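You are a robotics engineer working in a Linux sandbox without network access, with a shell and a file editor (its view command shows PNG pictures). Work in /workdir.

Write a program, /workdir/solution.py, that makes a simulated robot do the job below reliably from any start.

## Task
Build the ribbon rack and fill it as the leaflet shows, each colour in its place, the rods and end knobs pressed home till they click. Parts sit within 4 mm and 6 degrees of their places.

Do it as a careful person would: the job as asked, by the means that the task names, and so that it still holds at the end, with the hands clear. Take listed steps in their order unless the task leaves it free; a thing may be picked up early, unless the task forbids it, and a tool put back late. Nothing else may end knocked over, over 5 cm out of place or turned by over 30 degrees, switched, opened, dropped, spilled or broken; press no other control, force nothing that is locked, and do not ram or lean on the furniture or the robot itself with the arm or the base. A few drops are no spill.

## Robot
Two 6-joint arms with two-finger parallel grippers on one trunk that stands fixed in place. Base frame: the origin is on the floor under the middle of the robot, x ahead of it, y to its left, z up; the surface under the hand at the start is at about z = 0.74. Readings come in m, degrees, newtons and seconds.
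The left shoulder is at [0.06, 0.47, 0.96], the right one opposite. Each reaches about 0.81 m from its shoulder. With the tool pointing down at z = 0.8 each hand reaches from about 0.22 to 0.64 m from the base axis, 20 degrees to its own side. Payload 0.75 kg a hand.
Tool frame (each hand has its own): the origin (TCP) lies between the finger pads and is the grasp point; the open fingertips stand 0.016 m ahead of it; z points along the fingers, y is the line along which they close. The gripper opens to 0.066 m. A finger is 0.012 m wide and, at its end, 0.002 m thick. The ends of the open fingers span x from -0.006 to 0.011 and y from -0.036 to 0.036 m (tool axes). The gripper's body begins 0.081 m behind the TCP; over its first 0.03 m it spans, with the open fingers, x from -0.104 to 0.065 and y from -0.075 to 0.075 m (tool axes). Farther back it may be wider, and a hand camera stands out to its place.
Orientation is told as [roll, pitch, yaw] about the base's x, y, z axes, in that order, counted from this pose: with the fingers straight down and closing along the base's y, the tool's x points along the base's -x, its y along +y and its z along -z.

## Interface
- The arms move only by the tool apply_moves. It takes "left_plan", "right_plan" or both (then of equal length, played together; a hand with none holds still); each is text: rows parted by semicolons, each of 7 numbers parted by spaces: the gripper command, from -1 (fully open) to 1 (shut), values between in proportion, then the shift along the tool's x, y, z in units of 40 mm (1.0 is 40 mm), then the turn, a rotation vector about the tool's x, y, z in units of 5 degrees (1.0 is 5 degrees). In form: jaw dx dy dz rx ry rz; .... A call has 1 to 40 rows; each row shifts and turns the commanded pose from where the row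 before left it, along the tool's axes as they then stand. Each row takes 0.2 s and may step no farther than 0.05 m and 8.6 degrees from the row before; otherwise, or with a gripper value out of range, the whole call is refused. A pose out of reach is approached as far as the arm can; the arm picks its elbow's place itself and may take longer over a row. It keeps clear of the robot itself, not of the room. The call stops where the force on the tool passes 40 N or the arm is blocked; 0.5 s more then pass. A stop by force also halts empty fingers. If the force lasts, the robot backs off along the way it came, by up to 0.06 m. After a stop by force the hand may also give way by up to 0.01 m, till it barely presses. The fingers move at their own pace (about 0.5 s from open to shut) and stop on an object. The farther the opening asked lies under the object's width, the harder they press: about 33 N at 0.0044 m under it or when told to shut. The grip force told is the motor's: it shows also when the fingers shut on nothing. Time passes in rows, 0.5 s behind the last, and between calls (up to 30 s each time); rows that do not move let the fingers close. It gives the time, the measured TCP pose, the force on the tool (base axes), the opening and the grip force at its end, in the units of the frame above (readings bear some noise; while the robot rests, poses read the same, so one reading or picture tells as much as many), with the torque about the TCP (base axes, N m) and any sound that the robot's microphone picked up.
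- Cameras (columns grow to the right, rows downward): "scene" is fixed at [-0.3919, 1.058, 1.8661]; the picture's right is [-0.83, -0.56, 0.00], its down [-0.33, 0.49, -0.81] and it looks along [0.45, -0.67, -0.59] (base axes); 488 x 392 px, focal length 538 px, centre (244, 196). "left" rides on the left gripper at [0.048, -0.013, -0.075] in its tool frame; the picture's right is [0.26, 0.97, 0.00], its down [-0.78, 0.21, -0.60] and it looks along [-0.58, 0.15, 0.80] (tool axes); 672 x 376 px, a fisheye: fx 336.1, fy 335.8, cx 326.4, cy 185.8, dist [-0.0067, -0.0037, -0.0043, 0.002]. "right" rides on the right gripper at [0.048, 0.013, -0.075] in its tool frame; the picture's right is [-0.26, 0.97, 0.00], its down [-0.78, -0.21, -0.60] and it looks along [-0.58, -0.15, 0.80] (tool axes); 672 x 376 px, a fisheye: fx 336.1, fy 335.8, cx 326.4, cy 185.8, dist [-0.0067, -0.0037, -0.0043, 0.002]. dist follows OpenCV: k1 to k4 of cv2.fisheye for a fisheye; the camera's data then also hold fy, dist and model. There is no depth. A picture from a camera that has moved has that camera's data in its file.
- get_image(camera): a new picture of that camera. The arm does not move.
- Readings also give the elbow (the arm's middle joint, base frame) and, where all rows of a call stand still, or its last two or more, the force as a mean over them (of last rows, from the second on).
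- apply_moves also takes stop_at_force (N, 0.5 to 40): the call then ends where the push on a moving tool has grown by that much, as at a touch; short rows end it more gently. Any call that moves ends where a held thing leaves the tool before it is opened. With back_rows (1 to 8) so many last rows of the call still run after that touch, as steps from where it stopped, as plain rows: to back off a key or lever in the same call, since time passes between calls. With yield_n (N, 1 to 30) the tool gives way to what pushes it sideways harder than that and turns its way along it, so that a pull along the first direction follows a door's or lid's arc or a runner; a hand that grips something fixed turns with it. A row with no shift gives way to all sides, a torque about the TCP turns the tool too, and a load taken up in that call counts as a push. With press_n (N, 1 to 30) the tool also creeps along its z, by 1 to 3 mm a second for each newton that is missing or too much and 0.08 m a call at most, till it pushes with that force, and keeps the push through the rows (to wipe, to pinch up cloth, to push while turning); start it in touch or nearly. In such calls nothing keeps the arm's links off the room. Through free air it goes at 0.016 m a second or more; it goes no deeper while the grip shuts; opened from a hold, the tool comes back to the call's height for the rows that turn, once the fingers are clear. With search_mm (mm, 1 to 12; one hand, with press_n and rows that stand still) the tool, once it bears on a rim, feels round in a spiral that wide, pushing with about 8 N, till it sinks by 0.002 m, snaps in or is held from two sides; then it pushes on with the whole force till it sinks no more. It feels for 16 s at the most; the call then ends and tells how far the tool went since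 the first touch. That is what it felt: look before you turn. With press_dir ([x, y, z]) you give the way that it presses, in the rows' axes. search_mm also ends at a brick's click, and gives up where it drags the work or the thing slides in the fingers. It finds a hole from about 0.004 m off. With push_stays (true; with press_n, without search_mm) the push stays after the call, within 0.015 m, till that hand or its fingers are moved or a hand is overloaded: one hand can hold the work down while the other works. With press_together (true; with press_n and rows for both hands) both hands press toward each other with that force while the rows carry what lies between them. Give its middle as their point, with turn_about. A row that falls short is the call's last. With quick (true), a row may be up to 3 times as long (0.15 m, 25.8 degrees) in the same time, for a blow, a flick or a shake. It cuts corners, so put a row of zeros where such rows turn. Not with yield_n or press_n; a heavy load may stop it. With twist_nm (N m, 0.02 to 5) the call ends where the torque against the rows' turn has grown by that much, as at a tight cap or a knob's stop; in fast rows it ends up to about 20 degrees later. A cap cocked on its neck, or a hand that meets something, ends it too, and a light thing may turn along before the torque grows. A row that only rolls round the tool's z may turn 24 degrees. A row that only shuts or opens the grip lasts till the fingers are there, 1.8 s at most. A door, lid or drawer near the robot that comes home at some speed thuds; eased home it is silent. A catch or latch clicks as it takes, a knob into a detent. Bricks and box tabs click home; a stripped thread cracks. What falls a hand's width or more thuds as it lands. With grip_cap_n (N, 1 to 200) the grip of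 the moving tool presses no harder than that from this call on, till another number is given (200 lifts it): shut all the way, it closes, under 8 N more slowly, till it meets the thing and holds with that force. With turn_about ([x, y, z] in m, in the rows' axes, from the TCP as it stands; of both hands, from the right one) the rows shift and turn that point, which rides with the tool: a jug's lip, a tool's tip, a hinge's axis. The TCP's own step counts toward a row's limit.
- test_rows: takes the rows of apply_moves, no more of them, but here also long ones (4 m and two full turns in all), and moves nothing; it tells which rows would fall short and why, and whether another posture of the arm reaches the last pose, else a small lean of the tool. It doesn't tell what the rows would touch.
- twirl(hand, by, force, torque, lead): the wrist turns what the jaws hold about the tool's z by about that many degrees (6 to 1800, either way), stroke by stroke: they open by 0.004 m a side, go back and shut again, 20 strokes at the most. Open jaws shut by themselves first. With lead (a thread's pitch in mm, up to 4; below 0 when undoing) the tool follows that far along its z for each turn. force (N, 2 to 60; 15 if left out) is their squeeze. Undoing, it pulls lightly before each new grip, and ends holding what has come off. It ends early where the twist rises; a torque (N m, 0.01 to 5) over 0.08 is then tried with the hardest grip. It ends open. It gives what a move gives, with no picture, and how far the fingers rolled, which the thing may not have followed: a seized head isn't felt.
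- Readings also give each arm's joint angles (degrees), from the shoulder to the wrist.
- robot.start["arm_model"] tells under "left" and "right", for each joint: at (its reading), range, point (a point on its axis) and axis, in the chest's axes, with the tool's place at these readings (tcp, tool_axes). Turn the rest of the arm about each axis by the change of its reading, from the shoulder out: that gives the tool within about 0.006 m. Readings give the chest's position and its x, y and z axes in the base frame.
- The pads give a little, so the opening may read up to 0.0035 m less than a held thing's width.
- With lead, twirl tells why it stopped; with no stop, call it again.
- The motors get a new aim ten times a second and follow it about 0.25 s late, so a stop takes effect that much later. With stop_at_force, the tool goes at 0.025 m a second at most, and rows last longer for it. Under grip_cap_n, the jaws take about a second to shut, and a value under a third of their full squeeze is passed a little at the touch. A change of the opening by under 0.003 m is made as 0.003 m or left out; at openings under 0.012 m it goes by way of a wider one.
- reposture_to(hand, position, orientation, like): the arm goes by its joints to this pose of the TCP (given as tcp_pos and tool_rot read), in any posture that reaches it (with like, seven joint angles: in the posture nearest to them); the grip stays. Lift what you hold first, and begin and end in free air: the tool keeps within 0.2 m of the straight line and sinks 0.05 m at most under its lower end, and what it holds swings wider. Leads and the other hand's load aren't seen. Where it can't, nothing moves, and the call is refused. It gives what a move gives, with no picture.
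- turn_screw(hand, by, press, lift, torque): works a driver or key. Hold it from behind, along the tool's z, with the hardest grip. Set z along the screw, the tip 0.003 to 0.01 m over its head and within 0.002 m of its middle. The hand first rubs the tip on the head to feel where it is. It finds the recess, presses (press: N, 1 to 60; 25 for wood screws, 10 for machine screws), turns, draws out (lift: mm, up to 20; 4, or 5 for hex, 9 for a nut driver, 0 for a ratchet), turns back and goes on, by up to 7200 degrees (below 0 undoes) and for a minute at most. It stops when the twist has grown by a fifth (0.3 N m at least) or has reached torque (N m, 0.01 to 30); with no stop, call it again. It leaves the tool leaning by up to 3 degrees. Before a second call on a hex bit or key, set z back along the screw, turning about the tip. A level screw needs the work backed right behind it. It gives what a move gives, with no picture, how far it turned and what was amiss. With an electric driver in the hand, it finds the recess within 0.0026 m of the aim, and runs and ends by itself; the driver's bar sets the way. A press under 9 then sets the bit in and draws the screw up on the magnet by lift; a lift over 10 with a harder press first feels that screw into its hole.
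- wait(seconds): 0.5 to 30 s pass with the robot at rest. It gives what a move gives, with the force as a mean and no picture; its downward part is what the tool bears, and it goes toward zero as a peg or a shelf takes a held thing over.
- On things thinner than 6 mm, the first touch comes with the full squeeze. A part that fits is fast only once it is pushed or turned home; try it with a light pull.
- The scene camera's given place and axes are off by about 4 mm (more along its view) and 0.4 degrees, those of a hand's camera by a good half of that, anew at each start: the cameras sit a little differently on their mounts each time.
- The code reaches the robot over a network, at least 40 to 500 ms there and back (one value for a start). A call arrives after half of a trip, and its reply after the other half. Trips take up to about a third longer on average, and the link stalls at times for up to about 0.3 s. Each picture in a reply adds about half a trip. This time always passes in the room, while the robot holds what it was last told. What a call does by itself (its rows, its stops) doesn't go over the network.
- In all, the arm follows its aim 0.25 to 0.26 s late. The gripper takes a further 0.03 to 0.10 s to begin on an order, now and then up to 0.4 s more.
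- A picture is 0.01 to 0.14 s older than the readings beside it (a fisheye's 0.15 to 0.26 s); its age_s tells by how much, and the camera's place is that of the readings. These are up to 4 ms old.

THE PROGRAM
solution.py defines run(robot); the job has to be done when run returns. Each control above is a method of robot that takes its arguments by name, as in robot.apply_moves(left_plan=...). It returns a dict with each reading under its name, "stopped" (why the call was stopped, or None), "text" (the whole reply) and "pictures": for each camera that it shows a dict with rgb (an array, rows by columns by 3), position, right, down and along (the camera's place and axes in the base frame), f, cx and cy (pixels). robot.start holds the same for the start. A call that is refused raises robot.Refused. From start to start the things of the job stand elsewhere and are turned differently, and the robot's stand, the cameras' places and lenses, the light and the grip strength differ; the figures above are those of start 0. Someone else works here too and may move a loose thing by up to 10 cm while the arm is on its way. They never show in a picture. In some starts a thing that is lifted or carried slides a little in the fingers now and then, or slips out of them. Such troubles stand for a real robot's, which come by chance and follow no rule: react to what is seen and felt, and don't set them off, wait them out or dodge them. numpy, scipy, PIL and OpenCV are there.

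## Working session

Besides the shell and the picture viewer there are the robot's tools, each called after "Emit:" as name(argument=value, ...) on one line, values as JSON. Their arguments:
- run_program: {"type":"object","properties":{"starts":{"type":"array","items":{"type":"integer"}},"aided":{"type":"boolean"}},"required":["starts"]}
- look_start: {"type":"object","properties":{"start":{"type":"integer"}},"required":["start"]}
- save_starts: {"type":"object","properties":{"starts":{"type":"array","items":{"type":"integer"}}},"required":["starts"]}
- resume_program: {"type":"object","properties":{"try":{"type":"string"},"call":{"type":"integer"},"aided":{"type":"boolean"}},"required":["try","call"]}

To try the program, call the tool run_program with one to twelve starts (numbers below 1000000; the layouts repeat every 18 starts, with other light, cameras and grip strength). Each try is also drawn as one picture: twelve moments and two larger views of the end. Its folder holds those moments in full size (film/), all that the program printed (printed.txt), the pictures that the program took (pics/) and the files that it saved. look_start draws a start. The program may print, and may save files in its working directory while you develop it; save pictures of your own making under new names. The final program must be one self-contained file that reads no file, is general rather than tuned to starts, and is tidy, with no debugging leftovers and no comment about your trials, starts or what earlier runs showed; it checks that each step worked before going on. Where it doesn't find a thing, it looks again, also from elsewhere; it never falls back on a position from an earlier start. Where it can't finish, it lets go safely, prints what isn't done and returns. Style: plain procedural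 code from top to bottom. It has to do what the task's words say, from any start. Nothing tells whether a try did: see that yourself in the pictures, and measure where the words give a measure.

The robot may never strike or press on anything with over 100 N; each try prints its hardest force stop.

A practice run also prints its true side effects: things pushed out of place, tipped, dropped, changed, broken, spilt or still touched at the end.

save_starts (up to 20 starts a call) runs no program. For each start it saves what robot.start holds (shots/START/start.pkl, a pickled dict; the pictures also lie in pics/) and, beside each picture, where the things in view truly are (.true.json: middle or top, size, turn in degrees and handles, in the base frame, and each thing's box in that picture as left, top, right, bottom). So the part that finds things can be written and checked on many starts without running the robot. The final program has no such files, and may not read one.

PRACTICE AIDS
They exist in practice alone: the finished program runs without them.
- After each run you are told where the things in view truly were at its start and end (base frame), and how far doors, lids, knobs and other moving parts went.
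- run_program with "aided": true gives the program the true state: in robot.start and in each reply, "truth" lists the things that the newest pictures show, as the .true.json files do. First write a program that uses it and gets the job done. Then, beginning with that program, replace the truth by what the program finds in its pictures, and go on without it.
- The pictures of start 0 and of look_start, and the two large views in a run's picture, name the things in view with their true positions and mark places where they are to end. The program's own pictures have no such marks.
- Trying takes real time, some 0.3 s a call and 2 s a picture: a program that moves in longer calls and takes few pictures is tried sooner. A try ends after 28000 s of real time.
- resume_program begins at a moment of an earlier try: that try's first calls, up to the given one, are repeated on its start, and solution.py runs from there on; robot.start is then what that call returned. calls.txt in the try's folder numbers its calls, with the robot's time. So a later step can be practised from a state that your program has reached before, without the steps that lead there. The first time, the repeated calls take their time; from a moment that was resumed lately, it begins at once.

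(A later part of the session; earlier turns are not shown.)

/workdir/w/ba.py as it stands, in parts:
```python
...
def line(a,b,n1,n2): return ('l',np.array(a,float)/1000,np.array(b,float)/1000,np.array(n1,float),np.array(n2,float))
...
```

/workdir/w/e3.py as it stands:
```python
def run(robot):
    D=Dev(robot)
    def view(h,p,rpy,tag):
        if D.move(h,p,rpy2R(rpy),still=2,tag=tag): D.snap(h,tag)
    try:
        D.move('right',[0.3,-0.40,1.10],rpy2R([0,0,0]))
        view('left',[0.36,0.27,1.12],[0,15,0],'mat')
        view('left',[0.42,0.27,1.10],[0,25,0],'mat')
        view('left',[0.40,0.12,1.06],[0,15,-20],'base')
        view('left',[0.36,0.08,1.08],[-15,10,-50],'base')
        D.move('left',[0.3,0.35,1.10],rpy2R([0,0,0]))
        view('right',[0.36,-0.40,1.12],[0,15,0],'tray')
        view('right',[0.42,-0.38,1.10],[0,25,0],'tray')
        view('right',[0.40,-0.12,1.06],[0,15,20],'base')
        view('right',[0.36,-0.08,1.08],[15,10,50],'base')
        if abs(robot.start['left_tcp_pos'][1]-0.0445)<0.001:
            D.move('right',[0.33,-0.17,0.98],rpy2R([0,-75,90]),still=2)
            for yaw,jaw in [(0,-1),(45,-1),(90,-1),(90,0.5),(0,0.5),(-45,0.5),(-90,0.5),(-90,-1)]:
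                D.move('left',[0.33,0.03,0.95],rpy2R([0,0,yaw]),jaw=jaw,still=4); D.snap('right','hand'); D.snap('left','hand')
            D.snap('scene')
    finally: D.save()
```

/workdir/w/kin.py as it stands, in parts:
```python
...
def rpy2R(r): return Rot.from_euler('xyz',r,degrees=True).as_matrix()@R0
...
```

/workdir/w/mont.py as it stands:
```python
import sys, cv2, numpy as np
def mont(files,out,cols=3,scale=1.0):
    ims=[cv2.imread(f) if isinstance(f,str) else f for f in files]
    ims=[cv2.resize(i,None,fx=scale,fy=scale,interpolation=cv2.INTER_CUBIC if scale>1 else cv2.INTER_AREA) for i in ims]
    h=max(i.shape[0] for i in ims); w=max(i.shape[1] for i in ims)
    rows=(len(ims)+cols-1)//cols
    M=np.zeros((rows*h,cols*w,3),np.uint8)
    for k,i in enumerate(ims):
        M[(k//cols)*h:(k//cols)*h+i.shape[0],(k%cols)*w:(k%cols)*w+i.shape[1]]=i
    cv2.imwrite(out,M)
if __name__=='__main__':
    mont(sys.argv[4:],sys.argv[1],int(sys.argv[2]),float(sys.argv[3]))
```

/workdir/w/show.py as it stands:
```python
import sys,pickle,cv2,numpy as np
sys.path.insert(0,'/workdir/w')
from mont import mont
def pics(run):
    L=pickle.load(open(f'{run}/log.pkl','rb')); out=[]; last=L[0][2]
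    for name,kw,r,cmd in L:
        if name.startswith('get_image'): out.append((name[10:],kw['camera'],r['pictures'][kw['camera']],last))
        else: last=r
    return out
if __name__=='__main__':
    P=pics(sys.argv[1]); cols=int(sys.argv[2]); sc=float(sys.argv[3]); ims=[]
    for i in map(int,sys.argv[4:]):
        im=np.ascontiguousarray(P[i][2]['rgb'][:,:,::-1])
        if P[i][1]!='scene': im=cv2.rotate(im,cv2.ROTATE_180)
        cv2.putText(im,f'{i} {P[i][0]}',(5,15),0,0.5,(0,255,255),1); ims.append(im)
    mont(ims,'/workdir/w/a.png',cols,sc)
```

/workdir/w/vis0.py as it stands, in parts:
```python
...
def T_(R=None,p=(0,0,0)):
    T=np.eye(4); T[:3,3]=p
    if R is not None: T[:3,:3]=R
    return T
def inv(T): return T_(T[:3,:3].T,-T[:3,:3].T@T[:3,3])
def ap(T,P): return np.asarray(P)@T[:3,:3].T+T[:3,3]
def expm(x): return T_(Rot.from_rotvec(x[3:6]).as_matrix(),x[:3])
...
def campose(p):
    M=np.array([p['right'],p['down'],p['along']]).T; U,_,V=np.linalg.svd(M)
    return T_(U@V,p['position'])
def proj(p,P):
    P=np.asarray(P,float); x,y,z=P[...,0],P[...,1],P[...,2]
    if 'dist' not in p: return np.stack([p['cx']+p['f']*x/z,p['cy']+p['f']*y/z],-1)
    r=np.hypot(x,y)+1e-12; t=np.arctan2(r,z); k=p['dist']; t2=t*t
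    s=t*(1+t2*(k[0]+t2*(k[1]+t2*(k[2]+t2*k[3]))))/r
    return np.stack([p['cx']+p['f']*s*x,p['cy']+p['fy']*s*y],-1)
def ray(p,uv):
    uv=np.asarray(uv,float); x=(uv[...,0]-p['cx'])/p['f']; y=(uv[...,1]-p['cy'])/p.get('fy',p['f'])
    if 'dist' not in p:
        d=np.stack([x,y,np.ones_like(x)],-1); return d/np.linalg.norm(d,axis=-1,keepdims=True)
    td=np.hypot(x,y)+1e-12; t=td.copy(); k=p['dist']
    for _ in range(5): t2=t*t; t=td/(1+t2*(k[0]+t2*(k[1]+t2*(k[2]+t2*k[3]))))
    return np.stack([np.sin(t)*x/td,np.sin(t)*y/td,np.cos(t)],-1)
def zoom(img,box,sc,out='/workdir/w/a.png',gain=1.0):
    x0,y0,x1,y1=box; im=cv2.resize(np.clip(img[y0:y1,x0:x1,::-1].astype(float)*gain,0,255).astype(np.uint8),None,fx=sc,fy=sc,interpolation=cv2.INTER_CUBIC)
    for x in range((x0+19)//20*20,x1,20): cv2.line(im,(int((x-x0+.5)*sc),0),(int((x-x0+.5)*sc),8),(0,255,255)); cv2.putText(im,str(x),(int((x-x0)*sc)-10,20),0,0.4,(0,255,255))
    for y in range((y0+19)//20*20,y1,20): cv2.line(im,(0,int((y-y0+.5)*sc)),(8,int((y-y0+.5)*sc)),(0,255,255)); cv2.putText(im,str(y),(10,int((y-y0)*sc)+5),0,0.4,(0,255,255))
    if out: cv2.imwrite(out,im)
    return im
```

Emit:
run_program(starts=[7,2,4,6,13,17])

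```text
start 7: the program ran to its end; ended at 44 s after 36 calls; force stops 0; side effects: none; picture: runs/005_start7/film.png
truly, at the start (base frame, m): rack base middle [0.439, -0.089, 0.754], turned -92.0 degrees; rack upright middle [0.447, 0.315, 0.828], turned -3.0 degrees; ribbon spool middle [0.437, -0.386, 0.774], turned -1.0 degrees; ribbon spool middle [0.534, -0.444, 0.774], turned -1.0 degrees; ribbon spool middle [0.339, -0.384, 0.774], turned -1.0 degrees; ribbon spool middle [0.536, -0.332, 0.774], turned -1.0 degrees; ribbon spool middle [0.435, -0.498, 0.774], turned -1.0 degrees; ribbon spool middle [0.338, -0.44, 0.774], turned -1.0 degrees; ribbon spool middle [0.535, -0.388, 0.774], turned -1.0 degrees; ribbon spool middle [0.337, -0.496, 0.774], turned -1.0 degrees; ribbon spool middle [0.438, -0.33, 0.774], turned -1.0 degrees; ribbon spool middle [0.533, -0.5, 0.774], turned -1.0 degrees; ribbon spool middle [0.34, -0.328, 0.774], turned -1.0 degrees; ribbon spool middle [0.436, -0.442, 0.774], turned -1.0 degrees; guide bar middle [0.329, 0.202, 0.768], turned -93.0 degrees; long rod middle [0.56, 0.195, 0.762], turned -3.0 degrees
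truly, at the end (base frame, m): rack base middle [0.439, -0.089, 0.754], turned -92.0 degrees; rack upright middle [0.447, 0.315, 0.828], turned -3.0 degrees; ribbon spool middle [0.437, -0.386, 0.774], turned -1.0 degrees; ribbon spool middle [0.534, -0.444, 0.774], turned -1.0 degrees; ribbon spool middle [0.339, -0.384, 0.774], turned -1.0 degrees; ribbon spool middle [0.536, -0.332, 0.774], turned -1.0 degrees; ribbon spool middle [0.435, -0.498, 0.774], turned -1.0 degrees; ribbon spool middle [0.338, -0.44, 0.774], turned -1.0 degrees; ribbon spool middle [0.535, -0.388, 0.774], turned -1.0 degrees; ribbon spool middle [0.337, -0.496, 0.774], turned -1.0 degrees; ribbon spool middle [0.438, -0.33, 0.774], turned -1.0 degrees; ribbon spool middle [0.533, -0.5, 0.774], turned -1.0 degrees; ribbon spool middle [0.34, -0.328, 0.774], turned -1.0 degrees; ribbon spool middle [0.436, -0.442, 0.774], turned -1.0 degrees; guide bar middle [0.329, 0.202, 0.768], turned -93.0 degrees; long rod middle [0.56, 0.195, 0.762], turned -3.0 degrees
 right cmd [ 0.3 -0.4  1.1] [0. 0. 0.] got [0.3015, -0.4, 1.0932] [-0.3, 0.8, 0.1] F [-0.3, 0.2, -3.3] gap 0.0659 0.0 None 1.6 
mat left cmd [0.36 0.27 1.12] [ 0. 15.  0.] got [0.3632, 0.2695, 1.1144] [-0.1, 15.5, 0.1] F [5.2, -3.6, 2.1] gap 0.0659 0.0 None 4.5 
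mat left cmd [0.42 0.27 1.1 ] [ 0. 25.  0.] got [0.4066, 0.2728, 1.1042] [-0.6, 23.0, 0.1] F [-8.8, 3.4, -5.1] gap 0.0659 0.1 None 6.0 
UNREACHABLE left [0.4, 0.12, 1.06]
UNREACHABLE left [0.36, 0.08, 1.08]
 left cmd [0.3  0.35 1.1 ] [0. 0. 0.] got [0.2909, 0.3497, 1.0977] [-0.7, -1.2, 0.2] F [3.7, -1.6, 4.2] gap 0.0659 0.1 None 8.0 
tray right cmd [ 0.36 -0.4   1.12] [ 0. 15.  0.] got [0.3582, -0.4002, 1.1209] [0.0, 14.4, -0.1] F [-5.8, 0.1, -4.4] gap 0.0659 0.1 None 9.7 
tray right cmd [ 0.42 -0.38  1.1 ] [ 0. 25.  0.] got [0.4189, -0.3813, 1.0999] [0.1, 24.4, -0.1] F [-7.6, -1.2, -3.9] gap 0.0659 0.1 None 11.6 
UNREACHABLE right [0.4, -0.12, 1.06]
UNREACHABLE right [0.36, -0.08, 1.08]
 right cmd [ 0.33 -0.17  0.98] [  0. -75.  90.] got [0.3325, -0.171, 0.9833] [-3.0, -74.8, 92.5] F [0.5, 0.2, 1.7] gap 0.0659 0.0 None 16.5 
 left cmd [0.33 0.03 0.95] [0. 0. 0.] got [0.3236, 0.0312, 0.9528] [-0.4, -2.0, 0.1] F [-4.7, 8.4, -1.0] gap 0.0659 0.0 None 20.4 
 left cmd [0.33 0.03 0.95] [ 0.  0. 45.] got [0.3241, 0.0304, 0.9536] [-1.8, -1.2, 44.8] F [-2.7, 5.0, -0.5] gap 0.0659 0.0 None 23.8 
 left cmd [0.33 0.03 0.95] [ 0.  0. 90.] got [0.3242, 0.0298, 0.954] [-2.1, 0.5, 89.9] F [-1.8, 2.7, -0.1] gap 0.0659 0.0 None 27.2 
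 left cmd [0.33 0.03 0.95] [ 0.  0. 90.] got [0.3249, 0.0301, 0.9537] [-2.3, 0.4, 89.8] F [0.0, -0.5, 1.6] gap 0.017 0.1 None 29.6 
 left cmd [0.33 0.03 0.95] [0. 0. 0.] got [0.3244, 0.0301, 0.9533] [-0.4, -2.2, 0.3] F [-0.7, 2.5, 0.1] gap 0.017 0.0 None 34.2 
 left cmd [0.33 0.03 0.95] [  0.   0. -45.] got [0.3241, 0.0303, 0.953] [1.2, -1.7, -44.8] F [-0.7, 1.3, 0.3] gap 0.017 0.1 None 37.6 
 left cmd [0.33 0.03 0.95] [  0.   0. -90.] got [0.3245, 0.0301, 0.9528] [2.2, -0.4, -89.4] F [-0.3, -0.3, 1.0] gap 0.017 0.1 None 40.9 
 left cmd [0.33 0.03 0.95] [  0.   0. -90.] got [0.3241, 0.0294, 0.9522] [2.1, -0.6, -90.1] F [-0.8, 1.3, -0.2] gap 0.0659 0.0 None 43.5

start 2: the program ran to its end; ended at 11 s after 10 calls; force stops 0; side effects: none; picture: runs/005_start2/film.png
truly, at the start (base frame, m): rack base middle [0.438, -0.009, 0.754], turned 100.0 degrees; rack upright middle [0.466, 0.37, 0.828], turned 0.0 degrees; ribbon spool middle [0.442, -0.31, 0.774], turned 8.0 degrees; ribbon spool middle [0.546, -0.352, 0.774], turned 8.0 degrees; ribbon spool middle [0.345, -0.323, 0.774], turned 8.0 degrees; ribbon spool middle [0.531, -0.241, 0.774], turned 8.0 degrees; ribbon spool middle [0.457, -0.421, 0.774], turned 8.0 degrees; ribbon spool middle [0.352, -0.378, 0.774], turned 8.0 degrees; ribbon spool middle [0.539, -0.297, 0.774], turned 8.0 degrees; ribbon spool middle [0.359, -0.434, 0.774], turned 8.0 degrees; ribbon spool middle [0.434, -0.254, 0.774], turned 8.0 degrees; ribbon spool middle [0.554, -0.408, 0.774], turned 8.0 degrees; ribbon spool middle [0.337, -0.267, 0.774], turned 8.0 degrees; ribbon spool middle [0.449, -0.365, 0.774], turned 8.0 degrees; guide bar middle [0.314, 0.312, 0.753], turned 86.0 degrees; long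 rod middle [0.586, 0.256, 0.762], turned 0.0 degrees
truly, at the end (base frame, m): rack base middle [0.438, -0.009, 0.754], turned 100.0 degrees; rack upright middle [0.466, 0.37, 0.828], turned 0.0 degrees; ribbon spool middle [0.442, -0.31, 0.774], turned 8.0 degrees; ribbon spool middle [0.546, -0.352, 0.774], turned 8.0 degrees; ribbon spool middle [0.345, -0.323, 0.774], turned 8.0 degrees; ribbon spool middle [0.531, -0.241, 0.774], turned 8.0 degrees; ribbon spool middle [0.457, -0.421, 0.774], turned 8.0 degrees; ribbon spool middle [0.352, -0.378, 0.774], turned 8.0 degrees; ribbon spool middle [0.539, -0.297, 0.774], turned 8.0 degrees; ribbon spool middle [0.359, -0.434, 0.774], turned 8.0 degrees; ribbon spool middle [0.434, -0.254, 0.774], turned 8.0 degrees; ribbon spool middle [0.554, -0.408, 0.774], turned 8.0 degrees; ribbon spool middle [0.337, -0.267, 0.774], turned 8.0 degrees; ribbon spool middle [0.449, -0.365, 0.774], turned 8.0 degrees; guide bar middle [0.314, 0.312, 0.753], turned 86.0 degrees; long rod middle [0.586, 0.256, 0.762], turned 0.0 degrees
 right cmd [ 0.3 -0.4  1.1] [0. 0. 0.] got [0.3029, -0.3981, 1.096] [-0.1, 0.2, -0.1] F [3.8, 2.1, 2.4] gap 0.066 0.0 None 1.8 
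mat left cmd [0.36 0.27 1.12] [ 0. 15.  0.] got [0.3629, 0.2688, 1.1118] [0.5, 16.3, 0.1] F [0.2, -0.7, -3.4] gap 0.066 0.1 None 4.2 
mat left cmd [0.42 0.27 1.1 ] [ 0. 25.  0.] got [0.4071, 0.2723, 1.104] [-0.6, 22.7, 0.0] F [-8.0, 3.5, -5.2] gap 0.066 0.0 None 5.7 
UNREACHABLE left [0.4, 0.12, 1.06]
UNREACHABLE left [0.36, 0.08, 1.08]
 left cmd [0.3  0.35 1.1 ] [0. 0. 0.] got [0.2905, 0.3505, 1.0957] [-0.6, -1.2, -0.1] F [3.2, -0.8, 3.2] gap 0.066 0.0 None 7.5 
tray right cmd [ 0.36 -0.4   1.12] [ 0. 15.  0.] got [0.3574, -0.4003, 1.1198] [0.5, 14.8, -0.2] F [-4.8, -1.3, -4.3] gap 0.066 0.1 None 9.2 
tray right cmd [ 0.42 -0.38  1.1 ] [ 0. 25.  0.] got [0.4196, -0.382, 1.1002] [0.7, 24.4, 0.1] F [-7.4, -1.6, -4.3] gap 0.066 0.0 None 11.0 
UNREACHABLE right [0.4, -0.12, 1.06]
UNREACHABLE right [0.36, -0.08, 1.08]

start 4: the program ran to its end; ended at 13 s after 10 calls; force stops 0; side effects: none; picture: runs/005_start4/film.png
truly, at the start (base frame, m): rack base middle [0.475, -0.083, 0.754], turned -91.0 degrees; rack upright middle [0.516, 0.37, 0.828], turned 0.0 degrees; ribbon spool middle [0.487, -0.324, 0.774], turned -8.0 degrees; ribbon spool middle [0.577, -0.392, 0.774], turned -8.0 degrees; ribbon spool middle [0.39, -0.311, 0.774], turned -8.0 degrees; ribbon spool middle [0.592, -0.281, 0.774], turned -8.0 degrees; ribbon spool middle [0.472, -0.435, 0.774], turned -8.0 degrees; ribbon spool middle [0.383, -0.366, 0.774], turned -8.0 degrees; ribbon spool middle [0.584, -0.336, 0.774], turned -8.0 degrees; ribbon spool middle [0.375, -0.422, 0.774], turned -8.0 degrees; ribbon spool middle [0.495, -0.268, 0.774], turned -8.0 degrees; ribbon spool middle [0.57, -0.447, 0.774], turned -8.0 degrees; ribbon spool middle [0.397,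 -0.255, 0.774], turned -8.0 degrees; ribbon spool middle [0.48, -0.379, 0.774], turned -8.0 degrees; guide bar middle [0.355, 0.213, 0.763], turned -75.0 degrees; long rod middle [0.636, 0.256, 0.762], turned 0.0 degrees
truly, at the end (base frame, m): rack base middle [0.475, -0.083, 0.754], turned -91.0 degrees; rack upright middle [0.516, 0.37, 0.828], turned 0.0 degrees; ribbon spool middle [0.487, -0.324, 0.774], turned -8.0 degrees; ribbon spool middle [0.577, -0.392, 0.774], turned -8.0 degrees; ribbon spool middle [0.39, -0.311, 0.774], turned -8.0 degrees; ribbon spool middle [0.592, -0.281, 0.774], turned -8.0 degrees; ribbon spool middle [0.472, -0.435, 0.774], turned -8.0 degrees; ribbon spool middle [0.383, -0.366, 0.774], turned -8.0 degrees; ribbon spool middle [0.584, -0.336, 0.774], turned -8.0 degrees; ribbon spool middle [0.375, -0.422, 0.774], turned -8.0 degrees; ribbon spool middle [0.495, -0.268, 0.774], turned -8.0 degrees; ribbon spool middle [0.57, -0.447, 0.774], turned -8.0 degrees; ribbon spool middle [0.397, -0.255, 0.774], turned -8.0 degrees; ribbon spool middle [0.48, -0.379, 0.774], turned -8.0 degrees; guide bar middle [0.355, 0.213, 0.763], turned -75.0 degrees; long rod middle [0.636, 0.256, 0.762], turned 0.0 degrees
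 right cmd [ 0.3 -0.4  1.1] [0. 0. 0.] got [0.303, -0.3983, 1.0978] [0.3, 0.5, -0.2] F [2.7, 1.9, 0.6] gap 0.066 0.0 None 2.2 
mat left cmd [0.36 0.27 1.12] [ 0. 15.  0.] got [0.3625, 0.2687, 1.1103] [0.6, 16.4, 0.4] F [-0.3, -2.0, -2.9] gap 0.066 0.0 None 4.7 
mat left cmd [0.42 0.27 1.1 ] [ 0. 25.  0.] got [0.407, 0.2713, 1.1043] [-0.8, 22.5, -0.2] F [-8.5, 3.3, -4.5] gap 0.066 0.0 None 6.4 
UNREACHABLE left [0.4, 0.12, 1.06]
UNREACHABLE left [0.36, 0.08, 1.08]
 left cmd [0.3  0.35 1.1 ] [0. 0. 0.] got [0.2911, 0.3494, 1.0953] [-0.7, -1.1, 0.3] F [3.1, -0.4, 2.8] gap 0.066 0.0 None 8.4 
tray right cmd [ 0.36 -0.4   1.12] [ 0. 15.  0.] got [0.3563, -0.401, 1.1208] [0.5, 14.7, 0.1] F [-5.9, -1.1, -4.0] gap 0.066 0.2 None 10.1 
tray right cmd [ 0.42 -0.38  1.1 ] [ 0. 25.  0.] got [0.4181, -0.3819, 1.1004] [0.6, 24.8, 0.1] F [-7.7, -1.9, -4.2] gap 0.066 0.1 None 12.2 
UNREACHABLE right [0.4, -0.12, 1.06]
UNREACHABLE right [0.36, -0.08, 1.08]

start 6: the program ran to its end; ended at 12 s after 10 calls; force stops 0; side effects: none; picture: runs/005_start6/film.png
truly, at the start (base frame, m): rack base middle [0.434, -0.023, 0.754], turned -103.0 degrees; rack upright middle [0.448, 0.394, 0.828], turned 3.0 degrees; ribbon spool middle [0.459, -0.284, 0.774], turned -2.0 degrees; ribbon spool middle [0.554, -0.344, 0.774], turned -2.0 degrees; ribbon spool middle [0.361, -0.281, 0.774], turned -2.0 degrees; ribbon spool middle [0.559, -0.232, 0.774], turned -2.0 degrees; ribbon spool middle [0.454, -0.396, 0.774], turned -2.0 degrees; ribbon spool middle [0.359, -0.336, 0.774], turned -2.0 degrees; ribbon spool middle [0.557, -0.288, 0.774], turned -2.0 degrees; ribbon spool middle [0.356, -0.392, 0.774], turned -2.0 degrees; ribbon spool middle [0.461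, -0.228, 0.774], turned -2.0 degrees; ribbon spool middle [0.552, -0.4, 0.774], turned -2.0 degrees; ribbon spool middle [0.363, -0.225, 0.774], turned -2.0 degrees; ribbon spool middle [0.457, -0.34, 0.774], turned -2.0 degrees; guide bar middle [0.316, 0.391, 0.763], turned -79.0 degrees; long rod middle [0.572, 0.285, 0.762], turned 3.0 degrees
truly, at the end (base frame, m): rack base middle [0.434, -0.023, 0.754], turned -103.0 degrees; rack upright middle [0.448, 0.394, 0.828], turned 3.0 degrees; ribbon spool middle [0.459, -0.284, 0.774], turned -2.0 degrees; ribbon spool middle [0.554, -0.344, 0.774], turned -2.0 degrees; ribbon spool middle [0.361, -0.281, 0.774], turned -2.0 degrees; ribbon spool middle [0.559, -0.232, 0.774], turned -2.0 degrees; ribbon spool middle [0.454, -0.396, 0.774], turned -2.0 degrees; ribbon spool middle [0.359, -0.336, 0.774], turned -2.0 degrees; ribbon spool middle [0.557, -0.288, 0.774], turned -2.0 degrees; ribbon spool middle [0.356, -0.392, 0.774], turned -2.0 degrees; ribbon spool middle [0.461, -0.228, 0.774], turned -2.0 degrees; ribbon spool middle [0.552, -0.4, 0.774], turned -2.0 degrees; ribbon spool middle [0.363, -0.225, 0.774], turned -2.0 degrees; ribbon spool middle [0.457, -0.34, 0.774], turned -2.0 degrees; guide bar middle [0.316, 0.391, 0.763], turned -79.0 degrees; long rod middle [0.572, 0.285, 0.762], turned 3.0 degrees
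 right cmd [ 0.3 -0.4  1.1] [0. 0. 0.] got [0.3034, -0.3969, 1.099] [0.1, -0.1, 0.0] F [4.3, 1.7, 2.1] gap 0.0659 0.0 None 2.0 
mat left cmd [0.36 0.27 1.12] [ 0. 15.  0.] got [0.3615, 0.2692, 1.1129] [0.5, 16.1, 0.2] F [-1.9, 0.6, -3.9] gap 0.0659 0.0 None 4.5 
mat left cmd [0.42 0.27 1.1 ] [ 0. 25.  0.] got [0.4042, 0.2701, 1.1078] [-0.6, 22.4, 0.0] F [-7.4, 4.0, -5.0] gap 0.0659 0.0 None 5.9 
UNREACHABLE left [0.4, 0.12, 1.06]
UNREACHABLE left [0.36, 0.08, 1.08]
 left cmd [0.3  0.35 1.1 ] [0. 0. 0.] got [0.2883, 0.3501, 1.0994] [-0.7, -1.8, 0.1] F [3.6, -2.4, 2.4] gap 0.0659 0.1 None 7.8 
tray right cmd [ 0.36 -0.4   1.12] [ 0. 15.  0.] got [0.3569, -0.3999, 1.12] [0.3, 14.6, 0.0] F [-5.9, -1.5, -5.5] gap 0.0659 0.0 None 9.4 
tray right cmd [ 0.42 -0.38  1.1 ] [ 0. 25.  0.] got [0.419, -0.3823, 1.1001] [0.4, 24.6, 0.2] F [-7.7, -3.0, -4.1] gap 0.0659 0.1 None 11.3 
UNREACHABLE right [0.4, -0.12, 1.06]
UNREACHABLE right [0.36, -0.08, 1.08]

start 13: the program ran to its end; ended at 12 s after 10 calls; force stops 0; side effects: none; picture: runs/005_start13/film.png
truly, at the start (base frame, m): rack base middle [0.49, 0.012, 0.754], turned -66.0 degrees; rack upright middle [0.52, 0.423, 0.828], turned -3.0 degrees; ribbon spool middle [0.488, -0.273, 0.774], turned -2.0 degrees; ribbon spool middle [0.585, -0.331, 0.774], turned -2.0 degrees; ribbon spool middle [0.39, -0.27, 0.774], turned -2.0 degrees; ribbon spool middle [0.588, -0.219, 0.774], turned -2.0 degrees; ribbon spool middle [0.485, -0.385, 0.774], turned -2.0 degrees; ribbon spool middle [0.389, -0.326, 0.774], turned -2.0 degrees; ribbon spool middle [0.586, -0.275, 0.774], turned -2.0 degrees; ribbon spool middle [0.387, -0.382, 0.774], turned -2.0 degrees; ribbon spool middle [0.49,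 -0.217, 0.774], turned -2.0 degrees; ribbon spool middle [0.583, -0.387, 0.774], turned -2.0 degrees; ribbon spool middle [0.392, -0.214, 0.774], turned -2.0 degrees; ribbon spool middle [0.487, -0.329, 0.774], turned -2.0 degrees; guide bar middle [0.403, 0.308, 0.768], turned -93.0 degrees; long rod middle [0.634, 0.303, 0.762], turned -3.0 degrees
truly, at the end (base frame, m): rack base middle [0.49, 0.012, 0.754], turned -66.0 degrees; rack upright middle [0.52, 0.423, 0.828], turned -3.0 degrees; ribbon spool middle [0.488, -0.273, 0.774], turned -2.0 degrees; ribbon spool middle [0.585, -0.331, 0.774], turned -2.0 degrees; ribbon spool middle [0.39, -0.27, 0.774], turned -2.0 degrees; ribbon spool middle [0.588, -0.219, 0.774], turned -2.0 degrees; ribbon spool middle [0.485, -0.385, 0.774], turned -2.0 degrees; ribbon spool middle [0.389, -0.326, 0.774], turned -2.0 degrees; ribbon spool middle [0.586, -0.275, 0.774], turned -2.0 degrees; ribbon spool middle [0.387, -0.382, 0.774], turned -2.0 degrees; ribbon spool middle [0.49, -0.217, 0.774], turned -2.0 degrees; ribbon spool middle [0.583, -0.387, 0.774], turned -2.0 degrees; ribbon spool middle [0.392, -0.214, 0.774], turned -2.0 degrees; ribbon spool middle [0.487, -0.329, 0.774], turned -2.0 degrees; guide bar middle [0.403, 0.308, 0.768], turned -93.0 degrees; long rod middle [0.634, 0.303, 0.762], turned -3.0 degrees
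 right cmd [ 0.3 -0.4  1.1] [0. 0. 0.] got [0.3046, -0.4, 1.0983] [0.2, 0.1, 0.2] F [3.5, 1.7, 2.3] gap 0.0661 0.1 None 2.1 
mat left cmd [0.36 0.27 1.12] [ 0. 15.  0.] got [0.3588, 0.2699, 1.1153] [-0.2, 15.6, 0.1] F [-3.0, 1.7, -4.0] gap 0.0661 0.1 None 4.6 
mat left cmd [0.42 0.27 1.1 ] [ 0. 25.  0.] got [0.4067, 0.2716, 1.1022] [-0.6, 22.9, 0.1] F [-9.1, 3.0, -5.5] gap 0.0661 0.2 None 6.2 
UNREACHABLE left [0.4, 0.12, 1.06]
UNREACHABLE left [0.36, 0.08, 1.08]
 left cmd [0.3  0.35 1.1 ] [0. 0. 0.] got [0.2915, 0.3498, 1.097] [-0.6, -1.1, 0.3] F [2.8, -1.3, 3.1] gap 0.0661 0.0 None 8.2 
tray right cmd [ 0.36 -0.4   1.12] [ 0. 15.  0.] got [0.3614, -0.4024, 1.1221] [0.5, 14.4, 0.1] F [-5.6, -0.6, -2.4] gap 0.0661 0.0 None 9.9 
tray right cmd [ 0.42 -0.38  1.1 ] [ 0. 25.  0.] got [0.4197, -0.3837, 1.1013] [0.6, 24.3, 0.1] F [-6.7, -1.8, -3.8] gap 0.0661 0.1 None 12.0 
UNREACHABLE right [0.4, -0.12, 1.06]
UNREACHABLE right [0.36, -0.08, 1.08]

start 17: the program ran to its end; ended at 13 s after 10 calls; force stops 0; side effects: none; picture: runs/005_start17/film.png
truly, at the start (base frame, m): rack base middle [0.392, -0.192, 0.754], turned -176.0 degrees; rack upright middle [0.402, 0.241, 0.828], turned -3.0 degrees; ribbon spool middle [0.402, -0.476, 0.774], turned -4.0 degrees; ribbon spool middle [0.496, -0.539, 0.774], turned -4.0 degrees; ribbon spool middle [0.305, -0.469, 0.774], turned -4.0 degrees; ribbon spool middle [0.504, -0.427, 0.774], turned -4.0 degrees; ribbon spool middle [0.394, -0.588, 0.774], turned -4.0 degrees; ribbon spool middle [0.301, -0.525, 0.774], turned -4.0 degrees; ribbon spool middle [0.5, -0.483, 0.774], turned -4.0 degrees; ribbon spool middle [0.297, -0.581, 0.774], turned -4.0 degrees; ribbon spool middle [0.406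, -0.42, 0.774], turned -4.0 degrees; ribbon spool middle [0.492, -0.595, 0.774], turned -4.0 degrees; ribbon spool middle [0.308, -0.413, 0.774], turned -4.0 degrees; ribbon spool middle [0.398, -0.532, 0.774], turned -4.0 degrees; guide bar middle [0.283, 0.128, 0.768], turned -93.0 degrees; long rod middle [0.515, 0.121, 0.762], turned -3.0 degrees
truly, at the end (base frame, m): rack base middle [0.392, -0.192, 0.754], turned -176.0 degrees; rack upright middle [0.402, 0.241, 0.828], turned -3.0 degrees; ribbon spool middle [0.402, -0.476, 0.774], turned -4.0 degrees; ribbon spool middle [0.496, -0.539, 0.774], turned -4.0 degrees; ribbon spool middle [0.305, -0.469, 0.774], turned -4.0 degrees; ribbon spool middle [0.504, -0.427, 0.774], turned -4.0 degrees; ribbon spool middle [0.394, -0.588, 0.774], turned -4.0 degrees; ribbon spool middle [0.301, -0.525, 0.774], turned -4.0 degrees; ribbon spool middle [0.5, -0.483, 0.774], turned -4.0 degrees; ribbon spool middle [0.297, -0.581, 0.774], turned -4.0 degrees; ribbon spool middle [0.406, -0.42, 0.774], turned -4.0 degrees; ribbon spool middle [0.492, -0.595, 0.774], turned -4.0 degrees; ribbon spool middle [0.308, -0.413, 0.774], turned -4.0 degrees; ribbon spool middle [0.398, -0.532, 0.774], turned -4.0 degrees; guide bar middle [0.283, 0.128, 0.768], turned -93.0 degrees; long rod middle [0.515, 0.121, 0.762], turned -3.0 degrees
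 right cmd [ 0.3 -0.4  1.1] [0. 0. 0.] got [0.3003, -0.4022, 1.0934] [-0.4, 1.0, 0.1] F [0.5, -0.7, -3.5] gap 0.0659 0.0 None 1.6 
mat left cmd [0.36 0.27 1.12] [ 0. 15.  0.] got [0.3604, 0.272, 1.1119] [-0.1, 16.5, 0.3] F [-1.3, -0.1, -4.5] gap 0.0659 0.2 None 5.2 
mat left cmd [0.42 0.27 1.1 ] [ 0. 25.  0.] got [0.4154, 0.2674, 1.1004] [-2.6, 20.2, -0.2] F [-13.0, 4.3, -12.8] gap 0.0659 0.0 None 6.9 
UNREACHABLE left [0.4, 0.12, 1.06]
UNREACHABLE left [0.36, 0.08, 1.08]
 left cmd [0.3  0.35 1.1 ] [0. 0. 0.] got [0.2928, 0.3515, 1.0987] [-1.1, -1.0, 0.3] F [5.0, -1.5, 3.3] gap 0.0659 0.1 None 9.0 
tray right cmd [ 0.36 -0.4   1.12] [ 0. 15.  0.] got [0.3586, -0.4002, 1.1207] [-0.1, 14.8, 0.1] F [-5.5, -0.6, -3.6] gap 0.0659 0.0 None 10.7 
tray right cmd [ 0.42 -0.38  1.1 ] [ 0. 25.  0.] got [0.4202, -0.3826, 1.1007] [0.3, 24.3, 0.1] F [-6.9, -1.2, -4.1] gap 0.0659 0.1 None 12.8 
UNREACHABLE right [0.4, -0.12, 1.06]
UNREACHABLE right [0.36, -0.08, 1.08]
```

```bash
cd /workdir; ls runs
```

```text
002_start1
003_start0
004_start7
005_start13
005_start17
005_start2
005_start4
005_start6
005_start7
```

```bash
cd /workdir; python3 w/show.py runs/005_start7 3 1 4 6 8 10 12 14 16 18 20
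```

```text
(no output)
```

View /workdir/w/a.png

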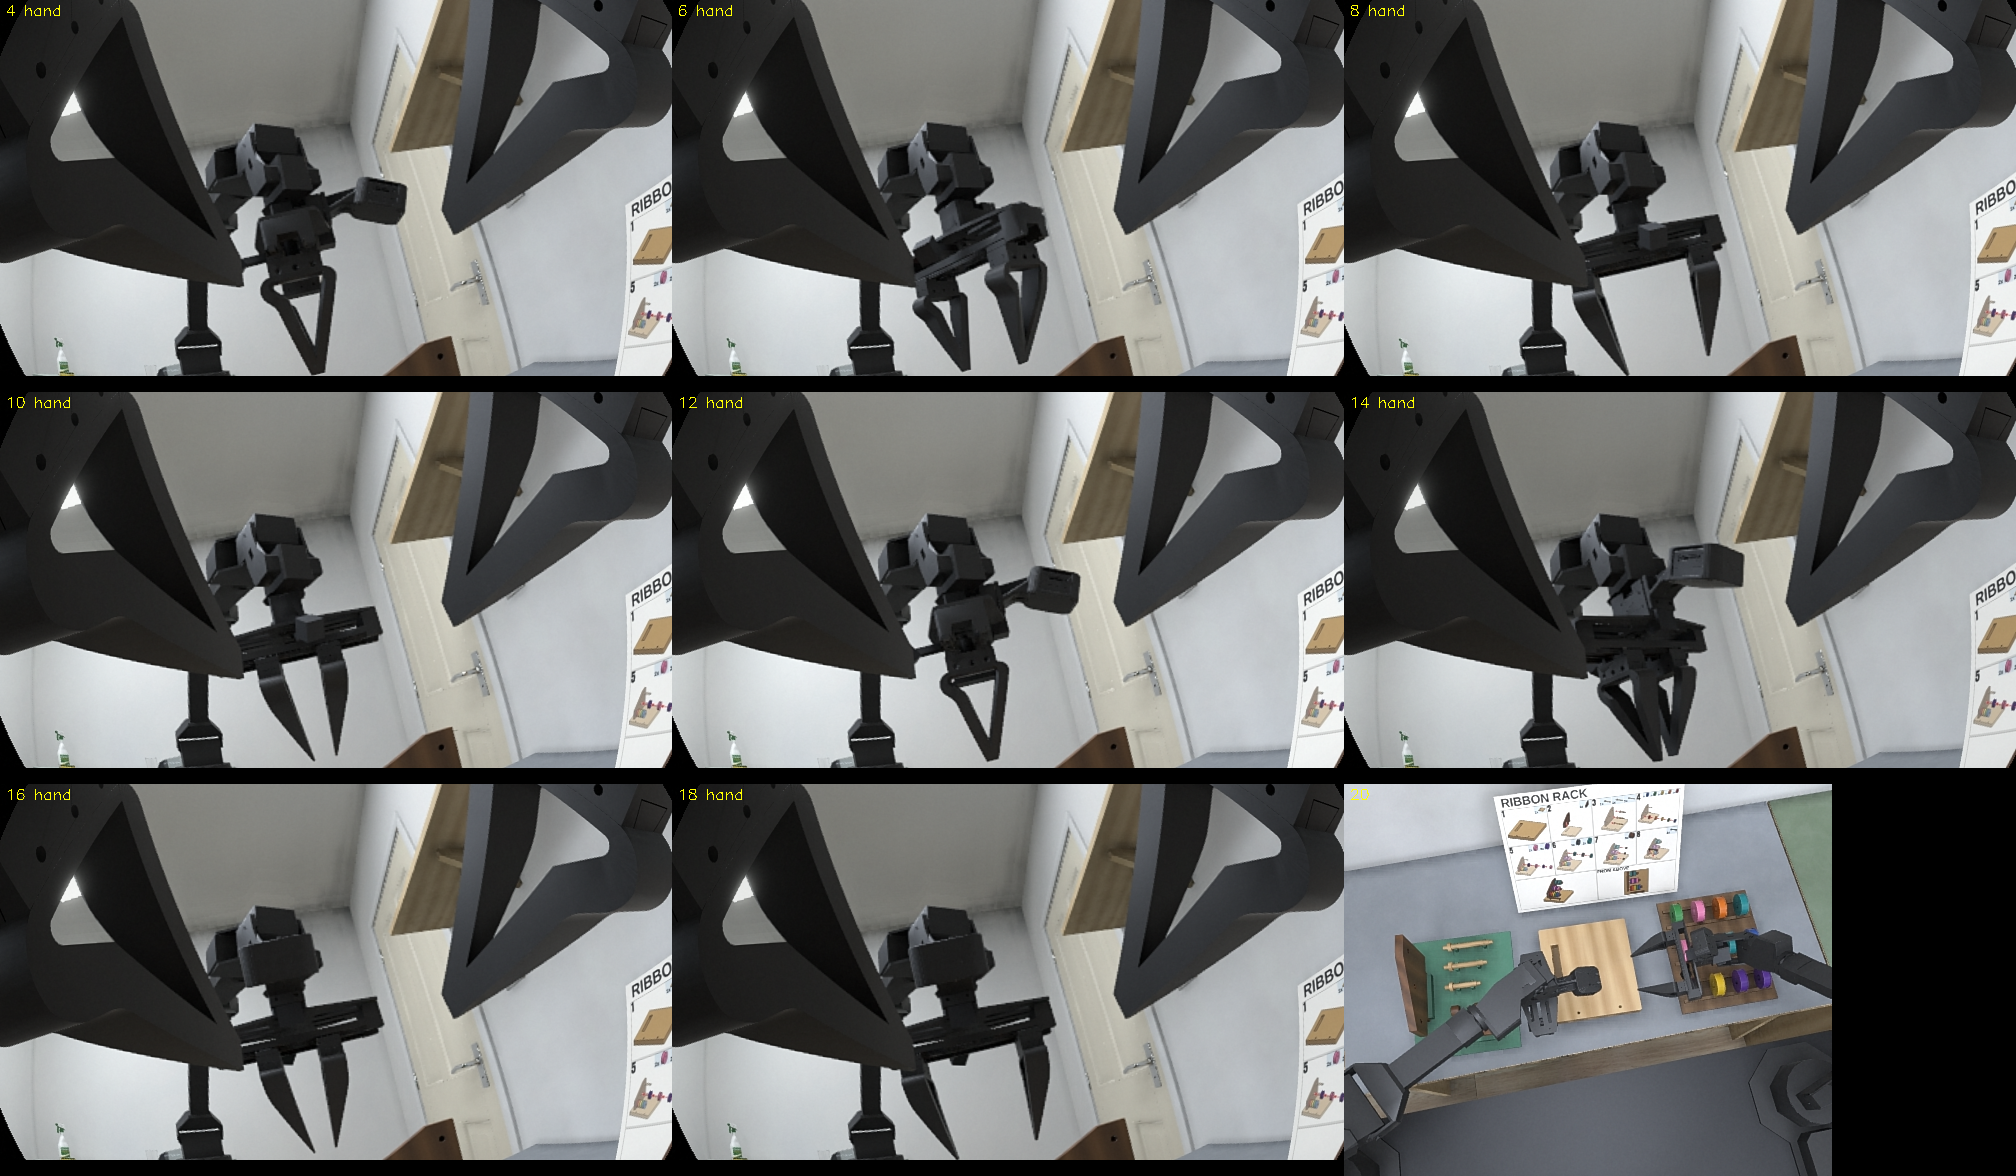

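```bash
cd /workdir; python3 - <<'E'
import sys,pickle; sys.path.insert(0,'/workdir/w')
from vis0 import *; from kin import *; from show import pics; from mont import mont
PP=pics('/workdir/runs/005_start7'); ims=[]
# approximate error corrections from BA of the same start
def corr(T,tcp,d,r): 
    R=Rot.from_rotvec(np.radians(r)).as_matrix(); return T_(R,np.array(tcp)+np.array(d)/1000-R@tcp)@T
for j,plane in [(12,('y',-0.015)),(10,('x',0.0)),(18,('x',0.0))]:
    x=PP[j]; r=x[3]; Tt=corr(T_(rpy2R(r['left_tool_rot']),r['left_tcp_pos']),r['left_tcp_pos'],[4,-3,1],[1.7,-1.2,0.3]); Tc=corr(campose(x[2]),r['right_tcp_pos'],[1.5,-6,0],[0.5,1.0,0.5])
    a,z=np.meshgrid(np.arange(-130,100,0.35)/1000,np.arange(-220,30,0.35)/1000)
    P=np.stack([a,np.full_like(a,plane[1]),z],-1) if plane[0]=='y' else np.stack([np.full_like(a,plane[1]),a+0.015,z],-1)
    uv=proj(x[2],ap(inv(Tc)@Tt,P)).astype(np.float32); im=cv2.remap(np.ascontiguousarray(x[2]['rgb'][:,:,::-1]),uv,None,cv2.INTER_CUBIC)
    im=(255*(im/255.)**0.6).astype(np.uint8)
    for v in range(-120,101,20):
        u=int((v+130-(15 if plane[0]=='x' else 0))/0.35); cv2.line(im,(u,0),(u,999),(0,160,0),1); cv2.putText(im,str(v),(u-10,12),0,0.4,(0,0,255))
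    for v in range(-200,30,20):
        u=int((v+220)/0.35); cv2.line(im,(0,u),(999,u),(0,160,0),1); cv2.putText(im,str(v),(0,u),0,0.4,(0,0,255))
    ims.append(im)
mont(ims,'/workdir/w/a.png',3,1)
E
```

```text
(no output)
```

View /workdir/w/a.png

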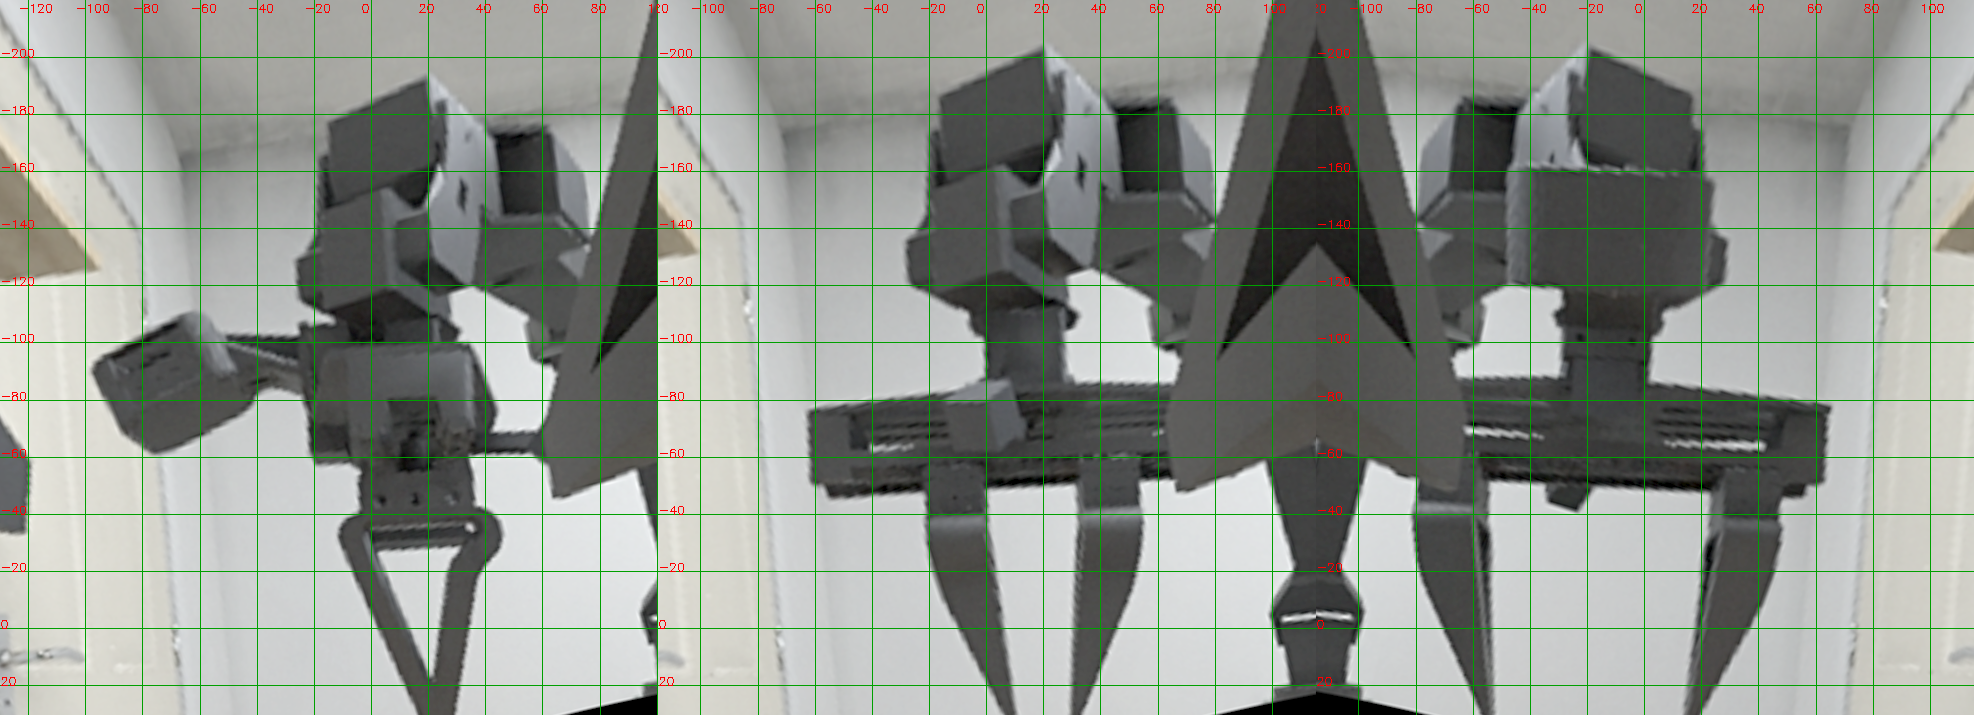

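```bash
cd /workdir; cat > w/fing.py <<'E'
import sys,pickle; sys.path.insert(0,'/workdir/w')
from ba import search,feat,draw
from vis0 import *; from kin import *; from show import pics; from mont import mont
np.set_printoptions(precision=1,suppress=True,linewidth=170)
MOUNT={'left':expm(np.array([0.0477,-0.0126,-0.0738,-0.5434,-0.419,1.2644])),'right':expm(np.array([0.0477,0.0128,-0.0753,-0.448,-0.583,1.7593]))}
PP=pics('/workdir/runs/004_start7')
# triangulate hand-picked corners (rotated picture, scale 1.3), right camera
def tri(obs,side):
    A=[];b=[]
    for j,(x,y) in obs:
        g=PP[j][3]['right_finger_gap']; uv=np.array([671-x/1.3,375-y/1.3]); d=MOUNT['right'][:3,:3]@ray(PP[j][2],uv); o=MOUNT['right'][:3,3]-[0,side*g/2,0]
        M=np.eye(3)-np.outer(d,d); A.append(M); b.append(M@o)
    return np.linalg.lstsq(np.vstack(A),np.concatenate(b),rcond=None)[0]*1000
print('tip near +y',tri([(29,(349,366)),(30,(388,358)),(31,(422,349)),(32,(461,339))],1))
print('tip near -y',tri([(29,(562,313)),(30,(530,321)),(31,(497,330)),(32,(461,339))],-1))
print('tip far -y',tri([(29,(547,278)),(30,(515,285)),(31,(484,294))],-1))
print('apex hole +y',tri([(29,(319,302)),(30,(357,293))],1), tri([(29,(576,244)),(30,(539,252)),(31,(504,261))],-1))
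print('outer junction',tri([(29,(120,315)),(30,(170,305)),(31,(228,293)),(32,(303,277))],1),tri([(29,(773,173)),(30,(735,185)),(31,(690,193)),(32,(637,205))],-1))
print('inner junction',tri([(29,(219,279)),(30,(290,263)),(31,(361,248))],1),tri([(29,(708,176)),(30,(666,182)),(31,(616,194)),(32,(560,209))],-1))
print('knuckle outer',tri([(29,(858,115)),(30,(835,110)),(31,(806,110)),(32,(762,105))],-1))
ims=np.array([cv2.imread(f'/workdir/shots/{s}/pics/000_right.png') for s in range(18)])
tiles=[np.hstack([zoom(i[:,:,::-1],(190,110,250,190),3,None,1.8),zoom(i[:,:,::-1],(400,60,460,140),3,None,1.8)]) for i in ims[:10]]
mont(tiles,'/workdir/w/a.png',5,1)
E
python3 w/fing.py
```

```text
tip near +y [10.3 -0.1 12.3]
tip near -y [ 9.  -0.6 14.7]
tip far -y [-1.  -0.5 14.4]
apex hole +y [-2.4  3.2  4.4] [ 2.3 -2.4 -3.2]
outer junction [ 19.9  22.  -36.7] [ 24.6 -13.7 -43.5]
inner junction [ 19.    6.3 -38.3] [ 18.4  -8.4 -37.9]
knuckle outer [ 26.6 -24.2 -56.8]
```

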